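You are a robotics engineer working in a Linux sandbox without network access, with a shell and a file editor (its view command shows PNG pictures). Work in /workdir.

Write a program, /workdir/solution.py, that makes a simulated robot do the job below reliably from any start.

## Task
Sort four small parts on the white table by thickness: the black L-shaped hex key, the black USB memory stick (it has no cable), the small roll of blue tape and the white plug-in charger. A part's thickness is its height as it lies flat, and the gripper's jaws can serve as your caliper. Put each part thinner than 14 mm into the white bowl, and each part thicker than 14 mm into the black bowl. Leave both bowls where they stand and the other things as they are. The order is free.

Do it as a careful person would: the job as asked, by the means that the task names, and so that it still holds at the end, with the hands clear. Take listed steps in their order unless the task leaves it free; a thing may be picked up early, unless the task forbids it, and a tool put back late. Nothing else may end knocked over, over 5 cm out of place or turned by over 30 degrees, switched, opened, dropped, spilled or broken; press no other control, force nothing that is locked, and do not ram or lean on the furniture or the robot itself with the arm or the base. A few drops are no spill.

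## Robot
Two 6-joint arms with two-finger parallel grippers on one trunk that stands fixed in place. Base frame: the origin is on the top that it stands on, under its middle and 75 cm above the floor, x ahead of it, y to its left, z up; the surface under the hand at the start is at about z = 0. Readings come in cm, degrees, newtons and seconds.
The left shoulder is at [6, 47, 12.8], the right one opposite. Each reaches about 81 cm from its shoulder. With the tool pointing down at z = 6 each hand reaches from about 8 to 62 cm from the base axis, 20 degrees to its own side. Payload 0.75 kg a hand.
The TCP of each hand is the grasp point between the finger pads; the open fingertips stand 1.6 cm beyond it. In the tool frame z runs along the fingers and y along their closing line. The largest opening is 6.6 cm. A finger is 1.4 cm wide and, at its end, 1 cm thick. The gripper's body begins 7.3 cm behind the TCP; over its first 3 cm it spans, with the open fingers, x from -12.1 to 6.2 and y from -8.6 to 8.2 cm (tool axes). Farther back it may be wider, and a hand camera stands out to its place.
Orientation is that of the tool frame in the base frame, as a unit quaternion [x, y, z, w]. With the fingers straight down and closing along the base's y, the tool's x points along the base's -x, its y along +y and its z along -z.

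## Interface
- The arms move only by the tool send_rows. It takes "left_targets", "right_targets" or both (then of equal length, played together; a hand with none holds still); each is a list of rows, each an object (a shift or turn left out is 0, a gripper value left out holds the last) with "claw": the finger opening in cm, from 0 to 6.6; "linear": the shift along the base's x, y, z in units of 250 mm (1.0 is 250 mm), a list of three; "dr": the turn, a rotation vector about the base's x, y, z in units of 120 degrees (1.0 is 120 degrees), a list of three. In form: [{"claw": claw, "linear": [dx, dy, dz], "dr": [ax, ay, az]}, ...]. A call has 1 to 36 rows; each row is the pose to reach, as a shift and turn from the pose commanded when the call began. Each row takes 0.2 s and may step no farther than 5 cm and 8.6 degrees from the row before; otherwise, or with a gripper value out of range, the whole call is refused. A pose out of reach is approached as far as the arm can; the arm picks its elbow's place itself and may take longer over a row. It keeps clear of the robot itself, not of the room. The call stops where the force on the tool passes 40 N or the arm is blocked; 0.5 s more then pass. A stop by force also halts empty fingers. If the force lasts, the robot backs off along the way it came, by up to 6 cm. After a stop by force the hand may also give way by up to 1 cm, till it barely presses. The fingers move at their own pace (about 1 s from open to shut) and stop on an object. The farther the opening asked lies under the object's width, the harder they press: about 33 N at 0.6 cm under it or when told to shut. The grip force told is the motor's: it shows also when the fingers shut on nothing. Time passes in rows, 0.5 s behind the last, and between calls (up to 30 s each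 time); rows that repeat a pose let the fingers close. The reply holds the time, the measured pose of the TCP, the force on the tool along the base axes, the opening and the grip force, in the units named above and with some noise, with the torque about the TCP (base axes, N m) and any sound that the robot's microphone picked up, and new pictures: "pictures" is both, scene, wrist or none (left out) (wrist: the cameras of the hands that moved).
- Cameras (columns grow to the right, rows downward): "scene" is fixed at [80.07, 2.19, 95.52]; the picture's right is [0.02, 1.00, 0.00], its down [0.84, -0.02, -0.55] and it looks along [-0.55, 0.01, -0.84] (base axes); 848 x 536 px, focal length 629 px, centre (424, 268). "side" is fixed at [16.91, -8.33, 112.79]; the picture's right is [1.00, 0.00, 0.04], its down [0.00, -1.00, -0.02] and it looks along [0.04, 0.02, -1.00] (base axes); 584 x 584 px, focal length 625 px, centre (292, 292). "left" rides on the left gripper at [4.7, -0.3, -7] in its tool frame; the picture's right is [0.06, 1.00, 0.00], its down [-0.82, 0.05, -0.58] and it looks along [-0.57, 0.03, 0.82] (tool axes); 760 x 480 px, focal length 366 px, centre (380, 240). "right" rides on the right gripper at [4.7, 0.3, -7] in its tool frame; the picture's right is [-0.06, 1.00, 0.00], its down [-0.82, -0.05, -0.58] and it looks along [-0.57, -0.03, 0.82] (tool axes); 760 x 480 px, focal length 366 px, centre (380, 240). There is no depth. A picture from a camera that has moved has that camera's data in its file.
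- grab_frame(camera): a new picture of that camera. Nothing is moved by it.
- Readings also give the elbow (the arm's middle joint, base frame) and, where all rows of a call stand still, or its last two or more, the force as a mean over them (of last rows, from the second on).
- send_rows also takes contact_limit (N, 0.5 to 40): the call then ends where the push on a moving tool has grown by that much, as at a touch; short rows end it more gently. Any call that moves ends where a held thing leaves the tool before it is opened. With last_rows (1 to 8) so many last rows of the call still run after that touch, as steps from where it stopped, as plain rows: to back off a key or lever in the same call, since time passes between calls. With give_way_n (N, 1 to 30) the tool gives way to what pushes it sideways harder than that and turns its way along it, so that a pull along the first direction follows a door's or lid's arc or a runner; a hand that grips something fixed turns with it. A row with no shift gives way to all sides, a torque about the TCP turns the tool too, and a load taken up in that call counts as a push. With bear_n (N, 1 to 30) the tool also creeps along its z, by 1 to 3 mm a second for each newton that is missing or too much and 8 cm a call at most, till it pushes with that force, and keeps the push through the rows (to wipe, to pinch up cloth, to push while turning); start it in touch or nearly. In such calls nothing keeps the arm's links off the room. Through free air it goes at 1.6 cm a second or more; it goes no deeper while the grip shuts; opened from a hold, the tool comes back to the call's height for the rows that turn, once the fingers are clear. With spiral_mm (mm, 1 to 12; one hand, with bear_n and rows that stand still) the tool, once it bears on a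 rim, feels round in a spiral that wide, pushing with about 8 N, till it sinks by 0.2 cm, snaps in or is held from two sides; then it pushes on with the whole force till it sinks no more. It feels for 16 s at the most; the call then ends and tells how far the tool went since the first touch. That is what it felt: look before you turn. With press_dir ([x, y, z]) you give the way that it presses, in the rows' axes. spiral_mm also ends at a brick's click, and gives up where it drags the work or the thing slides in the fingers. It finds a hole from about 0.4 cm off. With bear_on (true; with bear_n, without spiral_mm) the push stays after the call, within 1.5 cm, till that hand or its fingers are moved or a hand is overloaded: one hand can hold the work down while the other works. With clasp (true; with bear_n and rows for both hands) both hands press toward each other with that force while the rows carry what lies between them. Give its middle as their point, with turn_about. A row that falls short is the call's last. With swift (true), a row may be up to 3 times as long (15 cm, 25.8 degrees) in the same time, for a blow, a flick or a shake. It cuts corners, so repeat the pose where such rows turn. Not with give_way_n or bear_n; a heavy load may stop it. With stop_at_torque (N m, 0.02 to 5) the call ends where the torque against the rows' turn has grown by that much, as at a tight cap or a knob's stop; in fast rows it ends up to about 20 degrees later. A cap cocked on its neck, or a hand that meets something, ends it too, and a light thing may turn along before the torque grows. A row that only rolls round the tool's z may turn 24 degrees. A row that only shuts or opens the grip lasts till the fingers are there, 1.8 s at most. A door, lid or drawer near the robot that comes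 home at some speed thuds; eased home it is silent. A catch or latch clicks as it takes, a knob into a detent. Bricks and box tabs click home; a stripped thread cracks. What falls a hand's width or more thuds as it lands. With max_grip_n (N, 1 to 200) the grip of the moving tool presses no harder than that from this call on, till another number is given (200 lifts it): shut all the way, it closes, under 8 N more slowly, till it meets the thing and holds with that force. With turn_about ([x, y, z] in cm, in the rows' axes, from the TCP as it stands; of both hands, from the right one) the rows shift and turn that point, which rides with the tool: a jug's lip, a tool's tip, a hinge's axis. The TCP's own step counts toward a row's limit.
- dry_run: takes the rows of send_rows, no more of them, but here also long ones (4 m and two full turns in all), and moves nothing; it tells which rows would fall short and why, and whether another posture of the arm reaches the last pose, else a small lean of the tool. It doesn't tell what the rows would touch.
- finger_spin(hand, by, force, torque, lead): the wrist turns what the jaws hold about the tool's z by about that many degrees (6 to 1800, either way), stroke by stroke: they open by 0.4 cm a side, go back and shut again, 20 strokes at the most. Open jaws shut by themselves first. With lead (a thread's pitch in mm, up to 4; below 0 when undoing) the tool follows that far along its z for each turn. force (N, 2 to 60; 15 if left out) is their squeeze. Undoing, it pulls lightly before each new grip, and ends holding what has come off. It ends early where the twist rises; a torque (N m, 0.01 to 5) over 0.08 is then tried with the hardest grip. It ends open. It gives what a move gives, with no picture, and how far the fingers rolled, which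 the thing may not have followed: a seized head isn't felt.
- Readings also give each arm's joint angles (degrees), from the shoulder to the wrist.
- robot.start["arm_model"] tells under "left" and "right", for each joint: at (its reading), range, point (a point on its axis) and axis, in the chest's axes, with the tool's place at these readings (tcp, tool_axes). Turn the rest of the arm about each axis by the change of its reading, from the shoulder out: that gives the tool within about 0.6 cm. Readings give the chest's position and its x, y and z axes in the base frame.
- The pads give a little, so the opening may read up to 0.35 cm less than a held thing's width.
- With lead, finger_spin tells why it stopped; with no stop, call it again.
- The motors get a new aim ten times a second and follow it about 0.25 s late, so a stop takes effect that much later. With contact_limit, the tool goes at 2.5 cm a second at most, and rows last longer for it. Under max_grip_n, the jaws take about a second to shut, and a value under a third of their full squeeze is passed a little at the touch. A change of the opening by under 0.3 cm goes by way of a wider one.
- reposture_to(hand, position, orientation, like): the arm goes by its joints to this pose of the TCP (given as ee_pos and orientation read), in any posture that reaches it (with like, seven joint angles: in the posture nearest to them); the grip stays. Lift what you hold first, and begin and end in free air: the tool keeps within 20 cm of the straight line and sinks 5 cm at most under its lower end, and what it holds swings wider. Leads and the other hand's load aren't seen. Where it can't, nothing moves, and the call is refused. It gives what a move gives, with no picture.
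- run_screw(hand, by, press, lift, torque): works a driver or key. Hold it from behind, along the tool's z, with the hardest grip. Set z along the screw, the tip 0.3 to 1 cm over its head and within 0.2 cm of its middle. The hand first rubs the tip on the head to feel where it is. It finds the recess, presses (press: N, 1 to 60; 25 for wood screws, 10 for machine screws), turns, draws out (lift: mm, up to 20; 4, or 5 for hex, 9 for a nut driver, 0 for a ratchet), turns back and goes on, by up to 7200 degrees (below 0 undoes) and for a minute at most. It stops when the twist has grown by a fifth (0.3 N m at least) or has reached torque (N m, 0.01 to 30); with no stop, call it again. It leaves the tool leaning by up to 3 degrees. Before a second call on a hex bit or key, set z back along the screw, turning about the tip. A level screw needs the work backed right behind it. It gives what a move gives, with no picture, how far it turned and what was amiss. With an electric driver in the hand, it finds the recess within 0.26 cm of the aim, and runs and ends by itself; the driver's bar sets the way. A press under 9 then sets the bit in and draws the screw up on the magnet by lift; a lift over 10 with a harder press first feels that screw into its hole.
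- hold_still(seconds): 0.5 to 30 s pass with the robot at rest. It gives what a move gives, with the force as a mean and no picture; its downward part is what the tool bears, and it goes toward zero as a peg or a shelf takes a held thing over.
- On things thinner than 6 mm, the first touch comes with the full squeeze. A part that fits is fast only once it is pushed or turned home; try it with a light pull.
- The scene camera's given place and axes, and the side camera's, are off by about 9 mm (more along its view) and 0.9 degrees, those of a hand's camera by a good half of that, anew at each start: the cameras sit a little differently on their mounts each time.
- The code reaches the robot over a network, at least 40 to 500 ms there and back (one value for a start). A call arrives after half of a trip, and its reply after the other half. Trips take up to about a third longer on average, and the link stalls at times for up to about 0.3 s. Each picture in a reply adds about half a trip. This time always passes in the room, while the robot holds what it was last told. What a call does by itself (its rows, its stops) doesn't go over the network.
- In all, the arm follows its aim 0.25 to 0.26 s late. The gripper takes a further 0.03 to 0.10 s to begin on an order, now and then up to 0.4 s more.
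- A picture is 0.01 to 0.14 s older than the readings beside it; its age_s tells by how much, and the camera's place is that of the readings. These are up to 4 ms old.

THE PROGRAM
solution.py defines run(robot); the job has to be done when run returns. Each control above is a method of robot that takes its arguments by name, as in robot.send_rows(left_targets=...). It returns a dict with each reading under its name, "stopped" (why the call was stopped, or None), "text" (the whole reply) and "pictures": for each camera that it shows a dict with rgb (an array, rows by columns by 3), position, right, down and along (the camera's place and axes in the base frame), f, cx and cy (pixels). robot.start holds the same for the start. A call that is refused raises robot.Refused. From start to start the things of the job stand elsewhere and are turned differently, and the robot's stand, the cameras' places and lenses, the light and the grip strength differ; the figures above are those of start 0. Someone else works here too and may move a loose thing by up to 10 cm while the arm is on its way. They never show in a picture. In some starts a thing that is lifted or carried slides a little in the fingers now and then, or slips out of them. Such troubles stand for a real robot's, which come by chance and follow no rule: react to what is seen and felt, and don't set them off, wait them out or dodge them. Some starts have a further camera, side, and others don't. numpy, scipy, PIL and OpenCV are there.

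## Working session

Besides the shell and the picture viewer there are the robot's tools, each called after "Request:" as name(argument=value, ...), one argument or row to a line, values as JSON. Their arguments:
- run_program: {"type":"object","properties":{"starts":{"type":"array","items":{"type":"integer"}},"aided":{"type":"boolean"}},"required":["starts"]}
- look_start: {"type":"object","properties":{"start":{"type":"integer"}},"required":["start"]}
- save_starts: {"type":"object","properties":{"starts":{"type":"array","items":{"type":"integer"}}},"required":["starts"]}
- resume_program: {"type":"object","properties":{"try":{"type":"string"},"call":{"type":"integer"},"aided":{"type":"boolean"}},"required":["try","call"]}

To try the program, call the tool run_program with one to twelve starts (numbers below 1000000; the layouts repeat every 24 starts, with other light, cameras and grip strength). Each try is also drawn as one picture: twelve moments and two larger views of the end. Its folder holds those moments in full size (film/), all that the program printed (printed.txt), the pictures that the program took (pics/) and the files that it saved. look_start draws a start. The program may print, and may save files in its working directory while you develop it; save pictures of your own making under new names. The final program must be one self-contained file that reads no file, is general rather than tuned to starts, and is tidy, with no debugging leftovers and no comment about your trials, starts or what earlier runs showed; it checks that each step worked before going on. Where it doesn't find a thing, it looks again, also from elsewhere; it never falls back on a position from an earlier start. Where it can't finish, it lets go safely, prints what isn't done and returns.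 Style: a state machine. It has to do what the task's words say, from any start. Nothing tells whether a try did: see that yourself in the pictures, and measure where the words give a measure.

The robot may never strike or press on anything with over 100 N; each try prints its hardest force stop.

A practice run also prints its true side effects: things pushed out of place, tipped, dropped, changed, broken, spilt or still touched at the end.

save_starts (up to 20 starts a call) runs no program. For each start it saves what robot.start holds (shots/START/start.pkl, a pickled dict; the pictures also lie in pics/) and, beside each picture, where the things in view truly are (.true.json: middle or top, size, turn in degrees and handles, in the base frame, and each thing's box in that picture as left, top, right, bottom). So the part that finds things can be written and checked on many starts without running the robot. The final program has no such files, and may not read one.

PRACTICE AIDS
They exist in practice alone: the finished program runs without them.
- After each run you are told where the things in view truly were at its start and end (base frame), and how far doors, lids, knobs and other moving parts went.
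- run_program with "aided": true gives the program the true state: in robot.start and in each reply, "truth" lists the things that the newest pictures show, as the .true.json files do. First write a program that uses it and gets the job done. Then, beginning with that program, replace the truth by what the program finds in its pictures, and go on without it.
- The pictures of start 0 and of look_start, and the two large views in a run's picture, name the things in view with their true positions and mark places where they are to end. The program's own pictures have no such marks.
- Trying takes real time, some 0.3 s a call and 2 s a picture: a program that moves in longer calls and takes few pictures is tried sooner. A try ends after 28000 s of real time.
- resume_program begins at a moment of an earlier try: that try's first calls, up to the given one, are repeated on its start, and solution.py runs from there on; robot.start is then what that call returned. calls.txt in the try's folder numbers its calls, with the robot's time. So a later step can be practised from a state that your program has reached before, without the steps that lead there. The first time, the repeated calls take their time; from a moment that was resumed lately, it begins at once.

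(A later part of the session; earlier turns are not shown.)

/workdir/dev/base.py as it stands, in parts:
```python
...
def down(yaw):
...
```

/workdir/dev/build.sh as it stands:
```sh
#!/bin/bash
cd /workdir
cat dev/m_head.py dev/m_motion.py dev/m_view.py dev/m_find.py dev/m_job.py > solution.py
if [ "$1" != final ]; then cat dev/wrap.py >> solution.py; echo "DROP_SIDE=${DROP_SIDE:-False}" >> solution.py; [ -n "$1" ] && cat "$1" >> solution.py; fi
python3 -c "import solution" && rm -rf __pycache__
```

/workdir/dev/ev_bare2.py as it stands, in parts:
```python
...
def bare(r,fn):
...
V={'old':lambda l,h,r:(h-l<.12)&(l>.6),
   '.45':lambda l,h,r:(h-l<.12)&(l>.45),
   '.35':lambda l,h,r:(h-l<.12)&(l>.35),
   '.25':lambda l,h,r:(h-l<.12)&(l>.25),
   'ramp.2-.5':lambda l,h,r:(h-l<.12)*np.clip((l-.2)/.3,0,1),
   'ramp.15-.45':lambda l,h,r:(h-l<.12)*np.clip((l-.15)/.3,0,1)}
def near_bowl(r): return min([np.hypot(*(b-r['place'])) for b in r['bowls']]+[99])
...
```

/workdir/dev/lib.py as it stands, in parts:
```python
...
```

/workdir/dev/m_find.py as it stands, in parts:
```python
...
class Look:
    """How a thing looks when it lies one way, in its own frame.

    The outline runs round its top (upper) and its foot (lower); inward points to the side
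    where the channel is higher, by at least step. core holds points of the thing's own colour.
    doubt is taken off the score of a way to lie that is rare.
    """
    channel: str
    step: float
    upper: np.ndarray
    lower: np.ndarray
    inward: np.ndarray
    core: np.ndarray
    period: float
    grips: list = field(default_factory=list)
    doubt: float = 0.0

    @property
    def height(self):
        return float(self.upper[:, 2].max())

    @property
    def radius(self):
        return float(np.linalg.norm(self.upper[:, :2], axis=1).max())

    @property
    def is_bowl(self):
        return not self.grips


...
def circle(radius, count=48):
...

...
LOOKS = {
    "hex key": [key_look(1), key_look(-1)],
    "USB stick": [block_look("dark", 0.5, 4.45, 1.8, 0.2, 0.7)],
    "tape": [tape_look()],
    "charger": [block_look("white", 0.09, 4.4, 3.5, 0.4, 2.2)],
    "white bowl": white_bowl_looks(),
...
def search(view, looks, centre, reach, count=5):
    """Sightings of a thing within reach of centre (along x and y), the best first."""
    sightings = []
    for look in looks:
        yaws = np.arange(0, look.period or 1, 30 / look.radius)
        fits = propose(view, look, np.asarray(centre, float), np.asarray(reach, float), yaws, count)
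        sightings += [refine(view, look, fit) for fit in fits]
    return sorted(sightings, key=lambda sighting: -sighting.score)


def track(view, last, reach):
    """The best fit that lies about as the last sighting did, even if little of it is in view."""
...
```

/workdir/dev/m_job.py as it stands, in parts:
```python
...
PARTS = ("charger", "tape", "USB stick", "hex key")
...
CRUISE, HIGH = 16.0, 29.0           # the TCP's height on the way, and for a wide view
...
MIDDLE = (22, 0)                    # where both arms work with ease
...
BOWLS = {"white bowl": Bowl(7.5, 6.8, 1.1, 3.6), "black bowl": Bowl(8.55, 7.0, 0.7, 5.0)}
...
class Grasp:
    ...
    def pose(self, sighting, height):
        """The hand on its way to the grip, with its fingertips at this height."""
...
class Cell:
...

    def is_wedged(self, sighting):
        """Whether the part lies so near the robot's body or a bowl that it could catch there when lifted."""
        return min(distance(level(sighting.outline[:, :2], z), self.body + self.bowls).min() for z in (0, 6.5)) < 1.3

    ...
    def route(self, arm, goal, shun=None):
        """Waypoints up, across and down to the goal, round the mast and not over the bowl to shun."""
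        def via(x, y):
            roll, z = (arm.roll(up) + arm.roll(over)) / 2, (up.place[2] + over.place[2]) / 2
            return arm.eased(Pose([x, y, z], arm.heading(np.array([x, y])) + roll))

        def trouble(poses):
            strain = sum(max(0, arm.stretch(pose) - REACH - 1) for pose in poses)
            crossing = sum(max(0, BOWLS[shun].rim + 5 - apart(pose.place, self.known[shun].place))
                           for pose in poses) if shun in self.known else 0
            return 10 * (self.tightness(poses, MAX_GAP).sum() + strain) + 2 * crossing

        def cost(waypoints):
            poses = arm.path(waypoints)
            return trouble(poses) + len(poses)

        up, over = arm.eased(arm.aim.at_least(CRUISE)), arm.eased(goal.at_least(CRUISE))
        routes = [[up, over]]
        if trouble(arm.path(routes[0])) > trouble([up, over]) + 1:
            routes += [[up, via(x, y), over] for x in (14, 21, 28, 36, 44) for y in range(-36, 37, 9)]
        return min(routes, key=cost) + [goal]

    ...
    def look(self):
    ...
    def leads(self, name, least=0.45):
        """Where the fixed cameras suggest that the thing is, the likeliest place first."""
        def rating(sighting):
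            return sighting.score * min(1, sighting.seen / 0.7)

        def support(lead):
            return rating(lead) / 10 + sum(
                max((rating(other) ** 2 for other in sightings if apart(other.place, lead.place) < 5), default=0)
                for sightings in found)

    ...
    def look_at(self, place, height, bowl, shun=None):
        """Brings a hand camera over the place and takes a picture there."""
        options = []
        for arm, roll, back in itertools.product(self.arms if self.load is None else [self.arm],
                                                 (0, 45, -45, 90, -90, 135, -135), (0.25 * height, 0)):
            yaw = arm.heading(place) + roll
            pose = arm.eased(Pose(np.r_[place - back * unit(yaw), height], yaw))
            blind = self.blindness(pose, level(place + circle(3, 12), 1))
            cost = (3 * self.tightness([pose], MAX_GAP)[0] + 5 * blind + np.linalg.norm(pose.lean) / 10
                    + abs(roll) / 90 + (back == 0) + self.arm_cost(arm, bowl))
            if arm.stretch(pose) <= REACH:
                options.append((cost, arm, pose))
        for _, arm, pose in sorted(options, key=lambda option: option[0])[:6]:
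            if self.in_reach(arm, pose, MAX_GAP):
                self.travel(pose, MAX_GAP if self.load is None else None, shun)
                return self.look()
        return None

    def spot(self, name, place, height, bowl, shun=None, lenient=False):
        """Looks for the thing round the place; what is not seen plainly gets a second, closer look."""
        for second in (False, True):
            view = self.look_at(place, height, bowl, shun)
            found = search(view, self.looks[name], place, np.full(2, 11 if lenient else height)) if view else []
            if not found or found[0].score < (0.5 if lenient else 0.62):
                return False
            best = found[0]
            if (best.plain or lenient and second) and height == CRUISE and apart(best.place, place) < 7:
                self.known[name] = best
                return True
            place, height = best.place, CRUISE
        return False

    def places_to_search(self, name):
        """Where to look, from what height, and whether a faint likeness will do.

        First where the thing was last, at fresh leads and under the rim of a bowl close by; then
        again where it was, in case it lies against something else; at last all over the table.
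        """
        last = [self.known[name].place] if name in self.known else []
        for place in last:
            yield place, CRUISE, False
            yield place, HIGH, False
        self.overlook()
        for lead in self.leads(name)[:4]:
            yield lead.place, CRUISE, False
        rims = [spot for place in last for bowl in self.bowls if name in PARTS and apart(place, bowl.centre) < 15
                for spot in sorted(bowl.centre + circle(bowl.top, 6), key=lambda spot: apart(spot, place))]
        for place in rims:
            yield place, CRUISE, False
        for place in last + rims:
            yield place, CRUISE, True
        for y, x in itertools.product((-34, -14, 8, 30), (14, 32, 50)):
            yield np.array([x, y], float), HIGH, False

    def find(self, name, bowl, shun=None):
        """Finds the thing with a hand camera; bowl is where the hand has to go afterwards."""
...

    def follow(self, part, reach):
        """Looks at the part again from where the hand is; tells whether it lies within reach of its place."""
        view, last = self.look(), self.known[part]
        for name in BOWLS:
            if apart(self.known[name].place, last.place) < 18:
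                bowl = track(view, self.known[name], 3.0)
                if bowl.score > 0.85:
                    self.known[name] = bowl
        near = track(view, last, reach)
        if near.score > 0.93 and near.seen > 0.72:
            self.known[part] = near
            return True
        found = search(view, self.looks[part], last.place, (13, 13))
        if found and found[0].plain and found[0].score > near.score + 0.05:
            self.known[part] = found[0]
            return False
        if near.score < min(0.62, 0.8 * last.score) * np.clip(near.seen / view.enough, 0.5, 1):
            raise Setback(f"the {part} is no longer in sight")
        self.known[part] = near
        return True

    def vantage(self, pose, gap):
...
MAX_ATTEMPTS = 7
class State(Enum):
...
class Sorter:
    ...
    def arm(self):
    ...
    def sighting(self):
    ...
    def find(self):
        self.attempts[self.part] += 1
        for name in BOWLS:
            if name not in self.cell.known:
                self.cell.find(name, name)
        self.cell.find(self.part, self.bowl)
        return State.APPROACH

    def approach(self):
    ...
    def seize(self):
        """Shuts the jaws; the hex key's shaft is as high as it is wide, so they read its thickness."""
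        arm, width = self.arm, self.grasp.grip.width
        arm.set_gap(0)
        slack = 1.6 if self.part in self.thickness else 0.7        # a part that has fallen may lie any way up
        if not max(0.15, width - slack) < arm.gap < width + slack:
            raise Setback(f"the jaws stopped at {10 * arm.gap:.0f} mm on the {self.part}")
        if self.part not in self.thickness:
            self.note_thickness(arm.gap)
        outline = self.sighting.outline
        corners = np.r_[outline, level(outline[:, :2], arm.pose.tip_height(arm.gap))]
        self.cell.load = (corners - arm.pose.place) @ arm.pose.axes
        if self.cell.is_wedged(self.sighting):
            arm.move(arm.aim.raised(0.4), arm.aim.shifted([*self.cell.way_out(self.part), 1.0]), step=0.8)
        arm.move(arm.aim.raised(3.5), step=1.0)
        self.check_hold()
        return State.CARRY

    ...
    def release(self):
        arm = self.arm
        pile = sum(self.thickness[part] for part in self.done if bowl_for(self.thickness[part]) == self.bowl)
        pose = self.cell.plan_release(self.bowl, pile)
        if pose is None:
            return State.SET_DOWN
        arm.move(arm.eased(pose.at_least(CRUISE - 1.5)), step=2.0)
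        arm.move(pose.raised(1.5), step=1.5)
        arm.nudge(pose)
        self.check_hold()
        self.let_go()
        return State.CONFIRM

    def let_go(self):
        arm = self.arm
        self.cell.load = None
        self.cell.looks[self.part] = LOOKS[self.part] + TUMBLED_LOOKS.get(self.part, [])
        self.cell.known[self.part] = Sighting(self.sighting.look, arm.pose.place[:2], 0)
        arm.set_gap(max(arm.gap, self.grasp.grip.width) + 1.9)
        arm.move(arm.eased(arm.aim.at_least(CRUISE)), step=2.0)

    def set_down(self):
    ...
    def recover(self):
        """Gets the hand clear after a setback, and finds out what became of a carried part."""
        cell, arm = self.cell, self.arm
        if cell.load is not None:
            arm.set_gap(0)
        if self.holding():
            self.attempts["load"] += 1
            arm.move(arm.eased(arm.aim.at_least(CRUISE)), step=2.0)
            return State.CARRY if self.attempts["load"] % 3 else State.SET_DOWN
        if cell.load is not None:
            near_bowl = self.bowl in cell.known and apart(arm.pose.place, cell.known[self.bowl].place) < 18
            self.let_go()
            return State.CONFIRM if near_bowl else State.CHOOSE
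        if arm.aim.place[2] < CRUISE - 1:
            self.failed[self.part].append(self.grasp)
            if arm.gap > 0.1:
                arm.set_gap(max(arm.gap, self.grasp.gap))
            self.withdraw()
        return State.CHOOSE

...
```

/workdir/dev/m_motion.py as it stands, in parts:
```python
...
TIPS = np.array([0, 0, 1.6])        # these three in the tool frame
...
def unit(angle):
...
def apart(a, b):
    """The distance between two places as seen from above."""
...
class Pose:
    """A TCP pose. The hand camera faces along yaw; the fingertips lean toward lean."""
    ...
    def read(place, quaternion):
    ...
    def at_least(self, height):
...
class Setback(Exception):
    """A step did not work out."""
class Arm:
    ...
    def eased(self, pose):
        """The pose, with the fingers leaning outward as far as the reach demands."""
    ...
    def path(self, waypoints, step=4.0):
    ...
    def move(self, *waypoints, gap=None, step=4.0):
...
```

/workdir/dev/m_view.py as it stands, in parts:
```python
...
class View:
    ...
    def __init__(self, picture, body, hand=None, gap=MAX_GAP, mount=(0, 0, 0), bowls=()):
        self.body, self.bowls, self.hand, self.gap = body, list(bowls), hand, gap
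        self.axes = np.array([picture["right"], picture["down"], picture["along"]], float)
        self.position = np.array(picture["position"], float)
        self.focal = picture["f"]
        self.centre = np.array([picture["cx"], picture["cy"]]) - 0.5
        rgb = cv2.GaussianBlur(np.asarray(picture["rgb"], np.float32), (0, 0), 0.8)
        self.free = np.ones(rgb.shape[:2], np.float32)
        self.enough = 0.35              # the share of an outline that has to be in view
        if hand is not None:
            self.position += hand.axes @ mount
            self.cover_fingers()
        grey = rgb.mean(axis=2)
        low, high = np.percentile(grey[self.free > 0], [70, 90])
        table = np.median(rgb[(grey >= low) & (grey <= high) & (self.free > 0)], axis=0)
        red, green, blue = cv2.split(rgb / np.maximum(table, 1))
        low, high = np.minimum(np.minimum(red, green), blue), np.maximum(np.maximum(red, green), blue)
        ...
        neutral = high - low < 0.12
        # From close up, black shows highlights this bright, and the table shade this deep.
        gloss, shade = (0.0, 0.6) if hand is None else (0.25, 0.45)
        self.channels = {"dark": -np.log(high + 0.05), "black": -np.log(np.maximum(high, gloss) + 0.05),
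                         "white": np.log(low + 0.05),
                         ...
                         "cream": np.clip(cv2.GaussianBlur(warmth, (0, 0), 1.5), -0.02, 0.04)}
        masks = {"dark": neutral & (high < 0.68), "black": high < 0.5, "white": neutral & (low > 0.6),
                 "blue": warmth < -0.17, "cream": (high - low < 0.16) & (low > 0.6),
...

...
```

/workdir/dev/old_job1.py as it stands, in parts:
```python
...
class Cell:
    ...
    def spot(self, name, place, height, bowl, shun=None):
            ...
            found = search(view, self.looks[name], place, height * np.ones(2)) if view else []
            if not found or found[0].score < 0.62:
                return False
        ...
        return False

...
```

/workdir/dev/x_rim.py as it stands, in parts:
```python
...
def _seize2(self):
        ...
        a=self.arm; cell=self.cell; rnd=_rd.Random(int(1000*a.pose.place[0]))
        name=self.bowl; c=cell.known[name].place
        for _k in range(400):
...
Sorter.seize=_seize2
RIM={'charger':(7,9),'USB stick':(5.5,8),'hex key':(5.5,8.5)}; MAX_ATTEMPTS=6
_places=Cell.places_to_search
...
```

View /workdir/dev/m0.jpg

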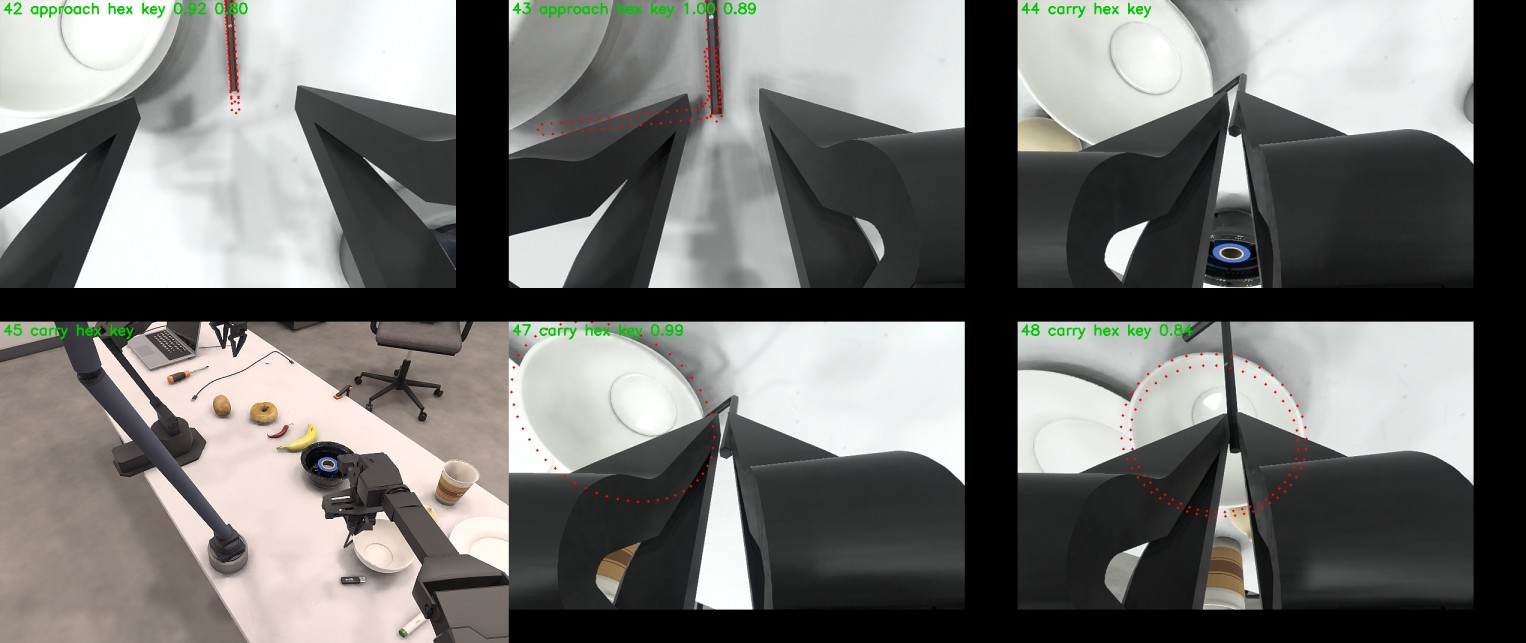

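```bash
cd /workdir; grep -v '^      #' runs/028_start120/trace.txt | awk '/dropped by/{f++} f>2' | head -30 | cut -c1-150;  OMP_NUM_THREADS=1 python3 dev/show.py 028_start120 39,42,43,44,45,46,47,50,51,52,53,54
```

```text
  SETBACK dropped by the harness
RECOVER hex key #332 t395
CHOOSE hex key #335 t398
FIND hex key #335 t398
    p50 wrist hex key: [L1 0.53 s0.81 e[-4.9, -16.0]] [L0 0.30 s1.00 e[15.8, -12.8]]
    p52 fixed hex key: [L0 0.66 s1.00 e[-10.0, -17.2]] [L0 0.57 s1.00 e[-12.7, -17.3]]
    p52 fixed hex key: [L1 0.43 s1.00 e[-6.4, -18.0]] [L0 0.41 s1.00 e[-6.0, -18.0]]
    p53 wrist hex key: [L1 0.29 s1.00 e[-16.8, -11.4]] [L1 0.26 s0.71 e[-15.2, -9.1]]
    p54 wrist hex key: [L1 0.50 s0.81 e[-4.9, -15.9]] [L1 0.49 s0.43 e[-6.8, -20.4]]
    p55 wrist hex key: [L1 0.20 s1.00 e[-4.3, -16.1]] [L1 0.20 s0.89 e[-14.3, -18.8]]
  SETBACK the hex key was not found
RECOVER hex key #350 t413
CHOOSE hex key #350 t413
FIND hex key #350 t413
  SETBACK the hex key was not found
RECOVER hex key #350 t413
CHOOSE hex key #350 t413
FIND hex key #350 t413
  SETBACK the hex key was not found
RECOVER hex key #350 t413
CHOOSE hex key #350 t413
FIND hex key #350 t413
  SETBACK the hex key was not found
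RECOVER hex key #350 t413
CHOOSE hex key #350 t413
FIND hex key #350 t413
  SETBACK the hex key was not found
RECOVER hex key #350 t413
CHOOSE hex key #350 t413
INSPECT hex key #350 t413
```

View /workdir/dev/m0.jpg

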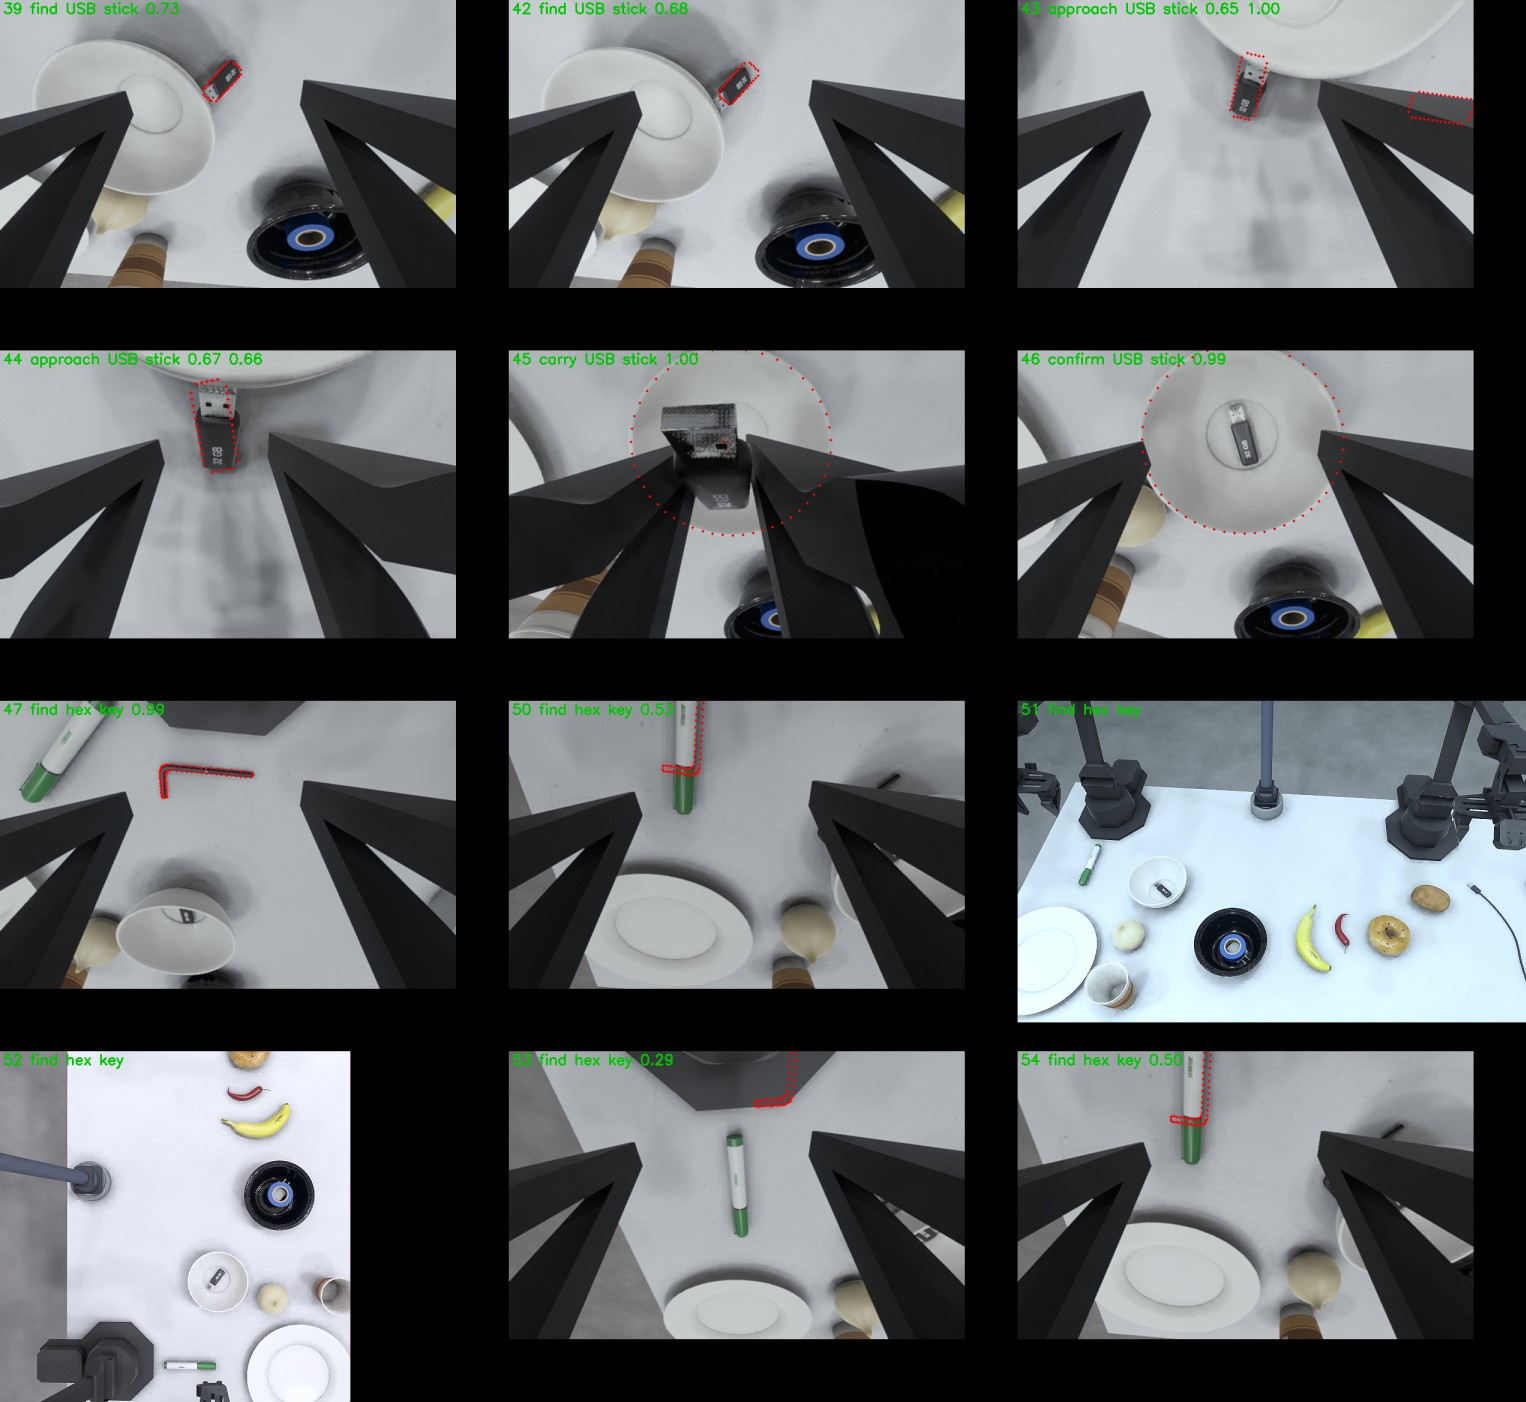

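```bash
cd /workdir; cat > /tmp/t4.py <<'EOF'
import sys; sys.path.insert(0,'dev')
src=open('dev/ev_bare2.py').read().split("for name in(")[0]; exec(src)
for name in('hex key','USB stick'):
    Q=[r for r in R if r['name']==name and r['wrist'] and r['li']<(2 if name=='hex key' else 1)]
    for t in(.68,.6,.55,.5,.45,'r.75','r.68','r.6'):
        best={}; false={}
        for r in Q:
            l,h,sees,clear=r['rings'][0]
            tt=t if not isinstance(t,str) else float(t[1:])*(np.median(l[sees]) if sees.any() else 1)
            s=r['score']*min(1,bare(r,V['.45'])/.85)**2*min(1,(r['core']<tt).mean()/.75)/max(.01,min(1,(r['core']<.68).mean()/.75))
            key=(r['run'],r['i'])
            if r['err']<3.0 and r['z']<1.3 and abs((r['dyaw']+90)%180-90)<12:
                if s>best.get(key,(0,))[0] and r['score']>.85: best[key]=(s,near_bowl(r))
            elif r['err']>7 and near_bowl(r)>5 and r['seen']>.72: false[key]=max(false.get(key,0),s)
        T=np.array([v[0] for v in best.values()]); f=np.array(list(false.values())+[0])
        print('%-9s %s'%(name,t),'true n%d <.93: %d <.8: %d <.62: %d'%(len(T),(T<.93).sum(),(T<.8).sum(),(T<.62).sum()),'| false >.5 %d >.62 %d >.7 %d >.8 %d'%tuple((f>x).sum() for x in(.5,.62,.7,.8)))
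EOF
python3 /tmp/t4.py
```

```text
hex key   0.68 true n158 <.93: 22 <.8: 2 <.62: 2 | false >.5 33 >.62 17 >.7 12 >.8 1
hex key   0.6 true n158 <.93: 22 <.8: 2 <.62: 2 | false >.5 30 >.62 15 >.7 9 >.8 0
hex key   0.55 true n158 <.93: 22 <.8: 2 <.62: 2 | false >.5 27 >.62 12 >.7 6 >.8 0
hex key   0.5 true n158 <.93: 23 <.8: 2 <.62: 2 | false >.5 22 >.62 6 >.7 3 >.8 0
hex key   0.45 true n158 <.93: 42 <.8: 10 <.62: 4 | false >.5 15 >.62 4 >.7 2 >.8 0
hex key   r.75 true n156 <.93: 21 <.8: 1 <.62: 1 | false >.5 29 >.62 16 >.7 10 >.8 1
hex key   r.68 true n156 <.93: 21 <.8: 1 <.62: 1 | false >.5 24 >.62 13 >.7 8 >.8 1
hex key   r.6 true n156 <.93: 21 <.8: 1 <.62: 1 | false >.5 21 >.62 9 >.7 6 >.8 0
USB stick 0.68 true n204 <.93: 10 <.8: 3 <.62: 2 | false >.5 27 >.62 20 >.7 16 >.8 6
USB stick 0.6 true n204 <.93: 10 <.8: 3 <.62: 2 | false >.5 25 >.62 19 >.7 16 >.8 6
USB stick 0.55 true n204 <.93: 10 <.8: 3 <.62: 2 | false >.5 25 >.62 17 >.7 16 >.8 6
USB stick 0.5 true n204 <.93: 14 <.8: 3 <.62: 2 | false >.5 21 >.62 16 >.7 16 >.8 6
USB stick 0.45 true n204 <.93: 30 <.8: 14 <.62: 6 | false >.5 19 >.62 16 >.7 16 >.8 6
USB stick r.75 true n204 <.93: 10 <.8: 3 <.62: 2 | false >.5 22 >.62 16 >.7 13 >.8 5
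USB stick r.68 true n204 <.93: 11 <.8: 3 <.62: 2 | false >.5 22 >.62 15 >.7 13 >.8 5
USB stick r.6 true n204 <.93: 12 <.8: 5 <.62: 2 | false >.5 17 >.62 12 >.7 11 >.8 1
```

```bash
cd /workdir/dev; cat > ed.py <<'EOF'
def sub(f,a,b,n=1):
    f='/workdir/dev/'+f; s=open(f).read(); assert s.count(a)==n,(f,a,s.count(a)); open(f,'w').write(s.replace(a,b))
EOF
python3 - <<'EOF'
from ed import sub
sub('m_view.py','''        # From close up, black shows highlights this bright, and the table shade this deep.
        gloss, shade = (0.0, 0.6) if hand is None else (0.25, 0.45)
''','''        # From close up, black shows highlights, the table shows shade, and a thin part is not blurred.
        gloss, shade, dark = (0.0, 0.6, 0.68) if hand is None else (0.25, 0.45, 0.57)
''')
sub('m_view.py','neutral & (high < 0.68)','neutral & (high < dark)')
sub('m_find.py','''    @property
    def plain(self):''','''    @property
    def rating(self):
        return self.score * min(1, self.seen / 0.7)

    @property
    def plain(self):''')
sub('m_find.py','key=lambda sighting: -sighting.score)','key=lambda sighting: -sighting.score - 0.5 * sighting.rating)')
sub('m_job.py','''        def rating(sighting):
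            return sighting.score * min(1, sighting.seen / 0.7)

''','')
sub('m_job.py','rating(lead)','lead.rating',2)
sub('m_job.py','rating(other)','other.rating')
sub('m_job.py','''    def is_wedged(self''','''    @property
    def cruise(self):
        """The height at which the hand clears the bowls, even if its load should swing down."""
        return CRUISE if self.load is None else max(CRUISE, 9.0 + np.linalg.norm(self.load, axis=1).max() + TIPS[2])

    def bowls_near(self, place, reach):
        return [name for name in BOWLS if name in self.known and apart(self.known[name].place, place) < reach]

    def is_wedged(self''')
sub('m_job.py','up, over = arm.eased(arm.aim.at_least(CRUISE)), arm.eased(goal.at_least(CRUISE))','up, over = (arm.eased(pose.at_least(self.cruise)) for pose in (arm.aim, goal))')
sub('m_job.py','pose = arm.eased(Pose(np.r_[place - back * unit(yaw), height], yaw))','pose = arm.eased(Pose(np.r_[place - back * unit(yaw), max(height, self.cruise)], yaw))')
sub('m_job.py','found[0].score < (0.5 if lenient else 0.62)','found[0].score < 0.62')
sub('m_job.py','''                self.known[name] = best
                return True
''','''                self.known[name] = best
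                return True
''')
sub('m_job.py','''        First where the thing was last, at fresh leads and under the rim of a bowl close by; then
        again where it was, in case it lies against something else; at last all over the table.
''','''        First where the thing was last and at fresh leads; then under the bowls' rims, which hide
        it from the fixed cameras, and again where it was; at last all over the table.
''')
sub('m_job.py','''        rims = [spot for place in last for bowl in self.bowls if name in PARTS and apart(place, bowl.centre) < 15
                for spot in sorted(bowl.centre + circle(bowl.top, 6), key=lambda spot: apart(spot, place))]
        for place in rims:
            yield place, CRUISE, False
        for place in last + rims:
            yield place, CRUISE, True
''','''        rims = [spot for bowl in self.bowls if name in PARTS for spot in bowl.centre + circle(bowl.top + 1, 6)]
        for place in sorted(last + rims, key=lambda spot: apart(spot, (last + [MIDDLE])[0])):
            yield place, CRUISE, True
''')
sub('m_job.py','''    def follow(self, part, reach):
        """Looks at the part again from where the hand is; tells whether it lies within reach of its place."""
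        view, last = self.look(), self.known[part]
        for name in BOWLS:
            if apart(self.known[name].place, last.place) < 18:
                bowl = track(view, self.known[name], 3.0)
                if bowl.score > 0.85:
                    self.known[name] = bowl
        near = track(view, last, reach)
        if near.score > 0.93 and near.seen > 0.72:
            self.known[part] = near
            return True
        found = search(view, self.looks[part], last.place, (13, 13))
        if found and found[0].plain and found[0].score > near.score + 0.05:
            self.known[part] = found[0]
            return False
        if near.score < min(0.62, 0.8 * last.score) * np.clip(near.seen / view.enough, 0.5, 1):
            raise Setback(f"the {part} is no longer in sight")
        self.known[part] = near
        return True
''','''    def note_bowls(self, part):
        """Places the bowls round the part anew by the latest view, as far as that shows them."""
        for name in self.bowls_near(self.known[part].place, 26):
            for bowl in search(self.view, LOOKS[name], self.known[name].place, (10, 10), 3)[:1]:
                if bowl.score > 0.85 and bowl.seen > 0.45:
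                    self.known[name] = bowl

    def follow(self, part, reach):
        """Looks at the part again from where the hand is; tells whether it lies within reach of its place."""
        view, last = self.look(), self.known[part]
        near = track(view, last, reach)
        if near.score < 0.93 or not near.plain:
            for found in search(view, self.looks[part], last.place, (13, 13))[:1]:
                if found.plain and found.score > near.score + 0.05:
                    self.known[part] = found
                    self.note_bowls(part)
                    return False
        if near.score < min(0.62, 0.8 * last.score) * np.clip(near.seen / view.enough, 0.5, 1):
            raise Setback(f"the {part} is no longer in sight")
        self.known[part] = near
        for name in self.bowls_near(near.place, 18):        # the camera's error shifts them alike
            self.known[name].place = self.known[name].place + near.place - last.place
        return True
''')
sub('m_job.py','''        self.cell.find(self.part, self.bowl)
        return State.APPROACH''','''        self.cell.find(self.part, self.bowl)
        self.cell.note_bowls(self.part)
        return State.APPROACH''')
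sub('m_job.py','''        slack = 1.6 if self.part in self.thickness else 0.7        # a part that has fallen may lie any way up
''','''        slack = 0.7 if len(self.cell.looks[self.part]) == len(LOOKS[self.part]) else 1.6     # it may have tumbled
''')
sub('m_job.py','''            near_bowl = self.bowl in cell.known and apart(arm.pose.place, cell.known[self.bowl].place) < 18
''','''            near_bowl = self.bowl in cell.bowls_near(arm.pose.place, 18)
''')
sub('m_job.py','''            arm.move(arm.eased(arm.aim.at_least(CRUISE)), step=2.0)
            return State.CARRY if''','''            arm.move(arm.eased(arm.aim.at_least(cell.cruise)), step=2.0)
            return State.CARRY if''')
sub('m_job.py','arm.move(arm.eased(pose.at_least(CRUISE - 1.5)), step=2.0)','arm.move(arm.eased(pose.at_least(self.cell.cruise - 1.5)), step=2.0)')
EOF
grep -n "cruise" m_job.py
```

```text
93:    def cruise(self):
137:        up, over = (arm.eased(pose.at_least(self.cruise)) for pose in (arm.aim, goal))
218:            pose = arm.eased(Pose(np.r_[place - back * unit(yaw), max(height, self.cruise)], yaw))
592:        arm.move(arm.eased(pose.at_least(self.cell.cruise - 1.5)), step=2.0)
639:            arm.move(arm.eased(arm.aim.at_least(cell.cruise)), step=2.0)
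```

```bash
cd /workdir/dev; python3 - <<'EOF'
from ed import sub
sub('m_job.py','max(CRUISE, 9.0 + np.linalg.norm(self.load, axis=1).max() + TIPS[2])','max(CRUISE, 10 + np.linalg.norm(self.load - TIPS, axis=1).max())')
sub('x_rim.py',"name=self.bowl; c=cell.known[name].place","name=self.bowl; cell.find(name,name); c=cell.known[name].place")
sub('x_rim.py',"; MAX_ATTEMPTS=6","; MAX_ATTEMPTS=5")
EOF
cd ..; dev/build.sh dev/x_rim.py
```

```text
(no output)
```

Request:
run_program(
  starts=[120,122,123,124,125,126],
  aided=true,
)

```text
start 120: the program ran to its end; ended at 482 s after 379 calls; force stops 0; side effects: none; picture: runs/029_start120/film.png
truly, at the start (base frame, cm): usb stick middle [12.7, -24.9, 0.5], turned -52.0 degrees; cereal bowl middle [32.3, -24.8, 3.4], turned -9.0 degrees; usb charger middle [22.4, -5.9, 1.2], turned -150.0 degrees; takeout bowl middle [46.2, -4.1, 3.5], turned 100.0 degrees; insulating tape middle [5.9, -12.7, 1.0], turned -40.0 degrees; hex key middle [17.6, -36.8, 0.3], turned -45.0 degrees; potato middle [29.9, 45.9, 2.6], turned 70.0 degrees; raisin bagel middle [41.0, 34.3, 1.9]; marker pen middle [25.7, -48.0, 0.9], turned 0.0 degrees; onion middle [46.7, -30.0, 3.9], turned 10.0 degrees; wide usb plug middle [24.6, 58.8, 0.3], turned -140.0 degrees; dinner plate middle [53.7, -50.0, 1.3], turned 0.0 degrees; chilli middle [40.9, 22.8, 0.9], turned 0.0 degrees; long usb cable middle [53.8, 67.0, 0.2]; paper cup middle [60.7, -28.0, 5.6], turned 0.0 degrees; cross screwdriver middle [31.0, 76.0, 1.5], turned 8.0 degrees
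truly, at the end (base frame, cm): usb stick middle [33.3, -22.9, 1.3], turned -136.0 degrees; cereal bowl middle [33.8, -22.8, 3.4], turned -14.0 degrees; usb charger middle [45.7, -4.8, 1.6], turned -132.0 degrees; takeout bowl middle [46.2, -4.1, 3.5], turned 100.0 degrees; insulating tape middle [46.0, -3.5, 3.8], turned -59.0 degrees; hex key middle [33.9, -16.3, 0.3], turned -158.0 degrees; potato middle [29.9, 45.9, 2.6], turned 70.0 degrees; marker pen middle [25.7, -48.0, 0.9], turned 0.0 degrees; wide usb plug middle [24.6, 58.8, 0.3], turned -140.0 degrees; raisin bagel middle [41.0, 34.3, 1.9]; onion middle [46.7, -30.0, 3.9], turned 10.0 degrees; dinner plate middle [53.7, -50.0, 1.3], turned 0.0 degrees; chilli middle [40.9, 22.8, 0.9], turned 0.0 degrees; cross screwdriver middle [31.0, 76.0, 1.5], turned 8.0 degrees; long usb cable middle [53.8, 67.0, 0.2]; paper cup middle [60.7, -28.0, 5.6], turned 0.0 degrees
charger: 23 mm thick, for the black bowl
harness put charger at [ 43.9 -13.3] r 10.0
seize: dropped by the harness
the charger does not show in the black bowl
tape: 19 mm thick, for the black bowl
USB stick: 9 mm thick, for the white bowl
harness put USB stick at [ 27.4 -31.2] r 8.6
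seize: dropped by the harness
the USB stick does not show in the white bowl
hex key: 5 mm thick, for the white bowl
harness put hex key at [ 31.9 -13.8] r 8.2
seize: dropped by the harness
the hex key does not show in the white bowl
approach: the hex key is no longer in sight
approach: the hex key is no longer in sight
approach: the hex key is no longer in sight
approach: the hex key is no longer in sight
not done: hex key
cpu 69 pics 59

start 122: the program ran to its end; ended at 640 s after 470 calls; force stops 0; side effects: none; picture: runs/029_start122/film.png
truly, at the start (base frame, cm): usb stick middle [11.8, -1.9, 0.5], turned 73.0 degrees; cereal bowl middle [24.9, -14.2, 3.4], turned 73.0 degrees; usb charger middle [13.5, 18.6, 1.2], turned -159.0 degrees; takeout bowl middle [40.2, 8.3, 3.5], turned -3.0 degrees; insulating tape middle [10.5, 7.3, 1.0], turned -120.0 degrees; hex key middle [10.5, -19.4, 0.3], turned -91.0 degrees; onion middle [49.2, -20.0, 3.9], turned 10.0 degrees; banana middle [44.5, 24.2, 1.6]; chilli middle [40.9, 32.8, 0.9], turned 0.0 degrees; paper cup middle [63.2, -18.0, 5.6], turned 0.0 degrees; marker pen middle [28.2, -38.0, 0.9], turned 0.0 degrees; raisin bagel middle [41.0, 44.3, 1.9]; dinner plate middle [56.2, -40.0, 1.3], turned 0.0 degrees
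truly, at the end (base frame, cm): usb stick middle [22.7, -8.2, 0.5], turned -12.0 degrees; cereal bowl middle [25.0, -14.4, 3.4], turned 72.0 degrees; usb charger middle [41.0, 6.2, 3.5], turned -50.0 degrees; takeout bowl middle [40.7, 6.5, 3.5], turned -2.0 degrees; insulating tape middle [41.2, 7.2, 1.4], turned -98.0 degrees; hex key middle [23.3, -15.2, 2.9], turned -32.0 degrees; potato middle [29.9, 55.9, 2.6], turned 70.0 degrees; raisin bagel middle [41.0, 44.3, 1.9]; marker pen middle [28.2, -38.0, 0.9], turned 0.0 degrees; chilli middle [40.9, 32.8, 0.9], turned 0.0 degrees; wide usb plug middle [24.6, 68.8, 0.3], turned -140.0 degrees; banana middle [44.5, 24.2, 1.6]; dinner plate middle [56.2, -40.0, 1.3], turned 0.0 degrees; onion middle [49.2, -20.0, 3.9], turned 10.0 degrees
charger: 24 mm thick, for the black bowl
harness put charger at [37.6 17.1] r 9.7
seize: dropped by the harness
approach: the tape is no longer in sight
tape: 19 mm thick, for the black bowl
USB stick: 10 mm thick, for the white bowl
harness put USB stick at [21.3 -7.5] r 8.3
seize: dropped by the harness
the USB stick does not show in the white bowl
approach: the USB stick is no longer in sight
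approach: the USB stick is no longer in sight
hex key: 5 mm thick, for the white bowl
harness put hex key at [ 16.  -18.1] r 9.1
seize: dropped by the harness
the hex key does not show in the white bowl
not done: USB stick
cpu 70 pics 84

start 123: the program ran to its end; ended at 470 s after 353 calls; force stops 4, the hardest at 40 N; side effects: none; picture: runs/029_start123/film.png
truly, at the start (base frame, cm): usb stick middle [12.4, -19.0, 0.5], turned 71.0 degrees; cereal bowl middle [34.2, -29.0, 3.4], turned 59.0 degrees; usb charger middle [13.3, 5.2, 1.2], turned 19.0 degrees; takeout bowl middle [43.0, 7.8, 3.5], turned 14.0 degrees; insulating tape middle [24.2, 0.1, 1.0], turned -118.0 degrees; hex key middle [13.6, -27.7, 0.3], turned -150.0 degrees; potato middle [29.9, 55.9, 2.6], turned 70.0 degrees; raisin bagel middle [41.0, 44.3, 1.9]; marker pen middle [32.0, -41.6, 0.9], turned 0.0 degrees; chilli middle [40.9, 32.8, 0.9], turned 0.0 degrees; wide usb plug middle [24.6, 68.8, 0.3], turned -140.0 degrees; onion middle [53.0, -23.6, 3.9], turned 10.0 degrees; banana middle [44.5, 24.2, 1.6]
truly, at the end (base frame, cm): usb stick middle [36.5, -29.9, 1.3], turned 33.0 degrees; cereal bowl middle [36.0, -30.0, 3.4], turned 60.0 degrees; usb charger middle [44.7, 9.2, 1.6], turned -47.0 degrees; takeout bowl middle [44.2, 8.2, 3.5], turned 15.0 degrees; insulating tape middle [43.5, 5.4, 2.8], turned -86.0 degrees; hex key middle [34.6, -23.8, 0.3], turned -161.0 degrees; potato middle [29.9, 55.9, 2.6], turned 70.0 degrees; raisin bagel middle [41.0, 44.3, 1.9]; marker pen middle [32.0, -41.6, 0.9], turned 0.0 degrees; chilli middle [40.9, 32.8, 0.9], turned 0.0 degrees; wide usb plug middle [24.6, 68.8, 0.3], turned -140.0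 degrees; banana middle [44.5, 24.2, 1.6]; dinner plate middle [60.0, -43.6, 1.3], turned 0.0 degrees; onion middle [53.0, -23.6, 3.9], turned 10.0 degrees
charger: 24 mm thick, for the black bowl
harness put charger at [34.1  4.8] r 9.8
seize: dropped by the harness
the charger does not show in the black bowl
tape: 19 mm thick, for the black bowl
USB stick: 9 mm thick, for the white bowl
harness put USB stick at [ 26.8 -24.8] r 8.7
seize: dropped by the harness
the USB stick does not show in the white bowl
hex key: 4 mm thick, for the white bowl
harness put hex key at [ 34.2 -21.7] r 8.2
seize: dropped by the harness
the hex key does not show in the white bowl
seize: the jaws stopped at 0 mm on the hex key
recover: a move ended early: stopped in row 6 (right hand): the force on the tool passed its limit at 40 N (the readings are from after the stop); the commanded pose is now the measured one
recover: a move ended early: stopped in row 2 (right hand): the force on the tool passed its limit at 40 N (the readings are from after the stop); the commanded pose is now the measured one
recover: a move ended early: stopped in row 2 (right hand): the force on the tool passed its limit at 40 N (the readings are from after the stop); the commanded pose is now the measured one
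recover: a move ended early: stopped in row 2 (right hand): the force on the tool passed its limit at 40 N (the readings are from after the stop); the commanded pose is now the measured one
not done: hex key
cpu 40 pics 49

start 124: the program ran to its end; ended at 557 s after 366 calls; force stops 0; side effects: none; picture: runs/029_start124/film.png
truly, at the start (base frame, cm): usb stick middle [13.3, -18.6, 0.5], turned 100.0 degrees; cereal bowl middle [31.2, -25.8, 3.4], turned 87.0 degrees; usb charger middle [14.0, 0.4, 1.2], turned 137.0 degrees; takeout bowl middle [43.6, -2.1, 3.5], turned 99.0 degrees; insulating tape middle [18.6, -8.9, 1.0], turned 69.0 degrees; hex key middle [11.8, -35.1, 0.3], turned 14.0 degrees; potato middle [29.9, 50.9, 2.6], turned 70.0 degrees; raisin bagel middle [41.0, 39.3, 1.9]; marker pen middle [27.2, -43.0, 0.9], turned 0.0 degrees; onion middle [48.2, -25.0, 3.9], turned 10.0 degrees; wide usb plug middle [24.6, 63.8, 0.3], turned -140.0 degrees; chilli middle [40.9, 27.8, 0.9], turned 0.0 degrees; banana middle [44.5, 19.2, 1.6]; dinner plate middle [55.2, -45.0, 1.3], turned 0.0 degrees; paper cup middle [62.2, -23.0, 5.6], turned 0.0 degrees
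truly, at the end (base frame, cm): usb stick middle [33.2, -27.4, 1.3], turned -143.0 degrees; cereal bowl middle [33.6, -27.3, 3.4], turned 89.0 degrees; usb charger middle [42.4, -2.5, 1.6], turned -143.0 degrees; takeout bowl middle [43.6, -2.1, 3.5], turned 99.0 degrees; insulating tape middle [43.6, -1.8, 3.8], turned 53.0 degrees; hex key middle [34.7, -28.2, 3.0], turned -133.0 degrees; potato middle [29.9, 50.9, 2.6], turned 70.0 degrees; marker pen middle [27.2, -43.0, 0.9], turned 0.0 degrees; raisin bagel middle [41.0, 39.3, 1.9]; wide usb plug middle [24.6, 63.8, 0.3], turned -140.0 degrees; chilli middle [40.9, 27.8, 0.9], turned 0.0 degrees; onion middle [47.8, -25.3, 3.9], turned 11.0 degrees; dinner plate middle [55.2, -45.0, 1.3], turned 0.0 degrees; banana middle [44.5, 19.2, 1.6]; cross screwdriver middle [31.0, 81.0, 1.5], turned 8.0 degrees; long usb cable middle [53.8, 72.0, 0.2]
charger: 24 mm thick, for the black bowl
harness put charger at [ 45.8 -11.5] r 9.7
seize: dropped by the harness
the charger does not show in the black bowl
tape: 19 mm thick, for the black bowl
USB stick: 9 mm thick, for the white bowl
harness put USB stick at [ 24.5 -20.8] r 8.4
seize: dropped by the harness
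the USB stick does not show in the white bowl
hex key: 4 mm thick, for the white bowl
harness put hex key at [ 26.5 -21.6] r 8.6
seize: dropped by the harness
the hex key does not show in the white bowl
all four parts are sorted
cpu 46 pics 51

start 125: the program ran to its end; ended at 545 s after 348 calls; force stops 0; side effects: none; picture: runs/029_start125/film.png
truly, at the start (base frame, cm): usb stick middle [18.5, -14.9, 0.5], turned -95.0 degrees; cereal bowl middle [30.8, -14.0, 3.4], turned 0.0 degrees; usb charger middle [9.1, 7.9, 1.2], turned -40.0 degrees; takeout bowl middle [39.0, 8.7, 3.5], turned -151.0 degrees; insulating tape middle [9.6, -5.1, 1.0], turned 85.0 degrees; hex key middle [17.0, -32.0, 0.3], turned -167.0 degrees; marker pen middle [24.8, -38.0, 0.9], turned 0.0 degrees; dinner plate middle [52.8, -40.0, 1.3], turned 0.0 degrees; banana middle [44.5, 24.2, 1.6]; onion middle [45.8, -20.0, 3.9], turned 10.0 degrees; chilli middle [40.9, 32.8, 0.9], turned 0.0 degrees; paper cup middle [59.8, -18.0, 5.6], turned 0.0 degrees
truly, at the end (base frame, cm): usb stick middle [31.9, -13.7, 1.3], turned -130.0 degrees; cereal bowl middle [32.2, -13.3, 3.4], turned 5.0 degrees; usb charger middle [40.4, 7.5, 1.6], turned -56.0 degrees; takeout bowl middle [40.0, 7.8, 3.5], turned -153.0 degrees; insulating tape middle [40.3, 8.4, 3.8], turned 103.0 degrees; hex key middle [32.2, -12.3, 2.7], turned -43.0 degrees; potato middle [29.9, 55.9, 2.6], turned 70.0 degrees; marker pen middle [24.8, -38.0, 0.9], turned 0.0 degrees; raisin bagel middle [41.0, 44.3, 1.9]; chilli middle [40.9, 32.8, 0.9], turned 0.0 degrees; dinner plate middle [52.8, -40.0, 1.3], turned 0.0 degrees; wide usb plug middle [24.6, 68.8, 0.3], turned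 -140.0 degrees; banana middle [44.5, 24.2, 1.6]; onion middle [45.8, -20.0, 3.9], turned 10.0 degrees
charger: 24 mm thick, for the black bowl
harness put charger at [32.2 14.8] r 10.0
seize: dropped by the harness
the charger does not show in the black bowl
tape: 19 mm thick, for the black bowl
USB stick: 9 mm thick, for the white bowl
harness put USB stick at [ 23.4 -17.2] r 8.4
seize: dropped by the harness
the USB stick does not show in the white bowl
hex key: 4 mm thick, for the white bowl
harness put hex key at [ 23.3 -13.9] r 8.7
seize: dropped by the harness
the hex key does not show in the white bowl
all four parts are sorted
cpu 42 pics 49

start 126: the program ran to its end; ended at 509 s after 341 calls; force stops 0; side effects: none; picture: runs/029_start126/film.png
truly, at the start (base frame, cm): usb stick middle [22.4, -8.5, 0.5], turned -151.0 degrees; cereal bowl middle [40.8, -18.5, 3.4], turned 0.0 degrees; usb charger middle [18.0, 15.3, 1.2], turned 169.0 degrees; takeout bowl middle [52.0, 8.6, 3.5], turned -20.0 degrees; insulating tape middle [31.9, -0.2, 1.0], turned 118.0 degrees; hex key middle [13.6, -18.2, 0.3], turned 11.0 degrees; marker pen middle [35.1, -38.0, 0.9], turned 0.0 degrees; banana middle [44.5, 24.2, 1.6]; onion middle [56.1, -20.0, 3.9], turned 10.0 degrees; chilli middle [40.9, 32.8, 0.9], turned 0.0 degrees; paper cup middle [70.1, -18.0, 5.6], turned 0.0 degrees
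truly, at the end (base frame, cm): usb stick middle [40.0, -15.7, 1.3], turned -133.0 degrees; cereal bowl middle [40.4, -16.1, 3.4], turned 3.0 degrees; usb charger middle [53.0, 10.5, 1.6], turned -40.0 degrees; takeout bowl middle [52.5, 9.8, 3.5], turned -25.0 degrees; insulating tape middle [51.9, 10.8, 3.8], turned 156.0 degrees; hex key middle [41.4, -17.9, 3.0], turned 45.0 degrees; potato middle [29.9, 55.9, 2.6], turned 70.0 degrees; marker pen middle [35.1, -38.0, 0.9], turned 0.0 degrees; raisin bagel middle [41.0, 44.3, 1.9]; chilli middle [40.9, 32.8, 0.9], turned 0.0 degrees; wide usb plug middle [24.6, 68.8, 0.3], turned -140.0 degrees; banana middle [44.5, 24.2, 1.6]; dinner plate middle [63.1, -40.0, 1.3], turned 0.0 degrees; onion middle [56.1, -20.0, 3.9], turned 10.0 degrees
charger: 23 mm thick, for the black bowl
harness put charger at [43.8  4.6] r 9.6
seize: dropped by the harness
the charger does not show in the black bowl
tape: 18 mm thick, for the black bowl
USB stick: 9 mm thick, for the white bowl
harness put USB stick at [ 41.4 -26.3] r 8.4
seize: dropped by the harness
the USB stick does not show in the white bowl
approach: the hex key is no longer in sight
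hex key: 5 mm thick, for the white bowl
harness a move ended early: out of reach
harness put hex key at [ 38.3 -23.9] r 8.7
seize: dropped by the harness
all four parts are sorted
cpu 42 pics 52
```

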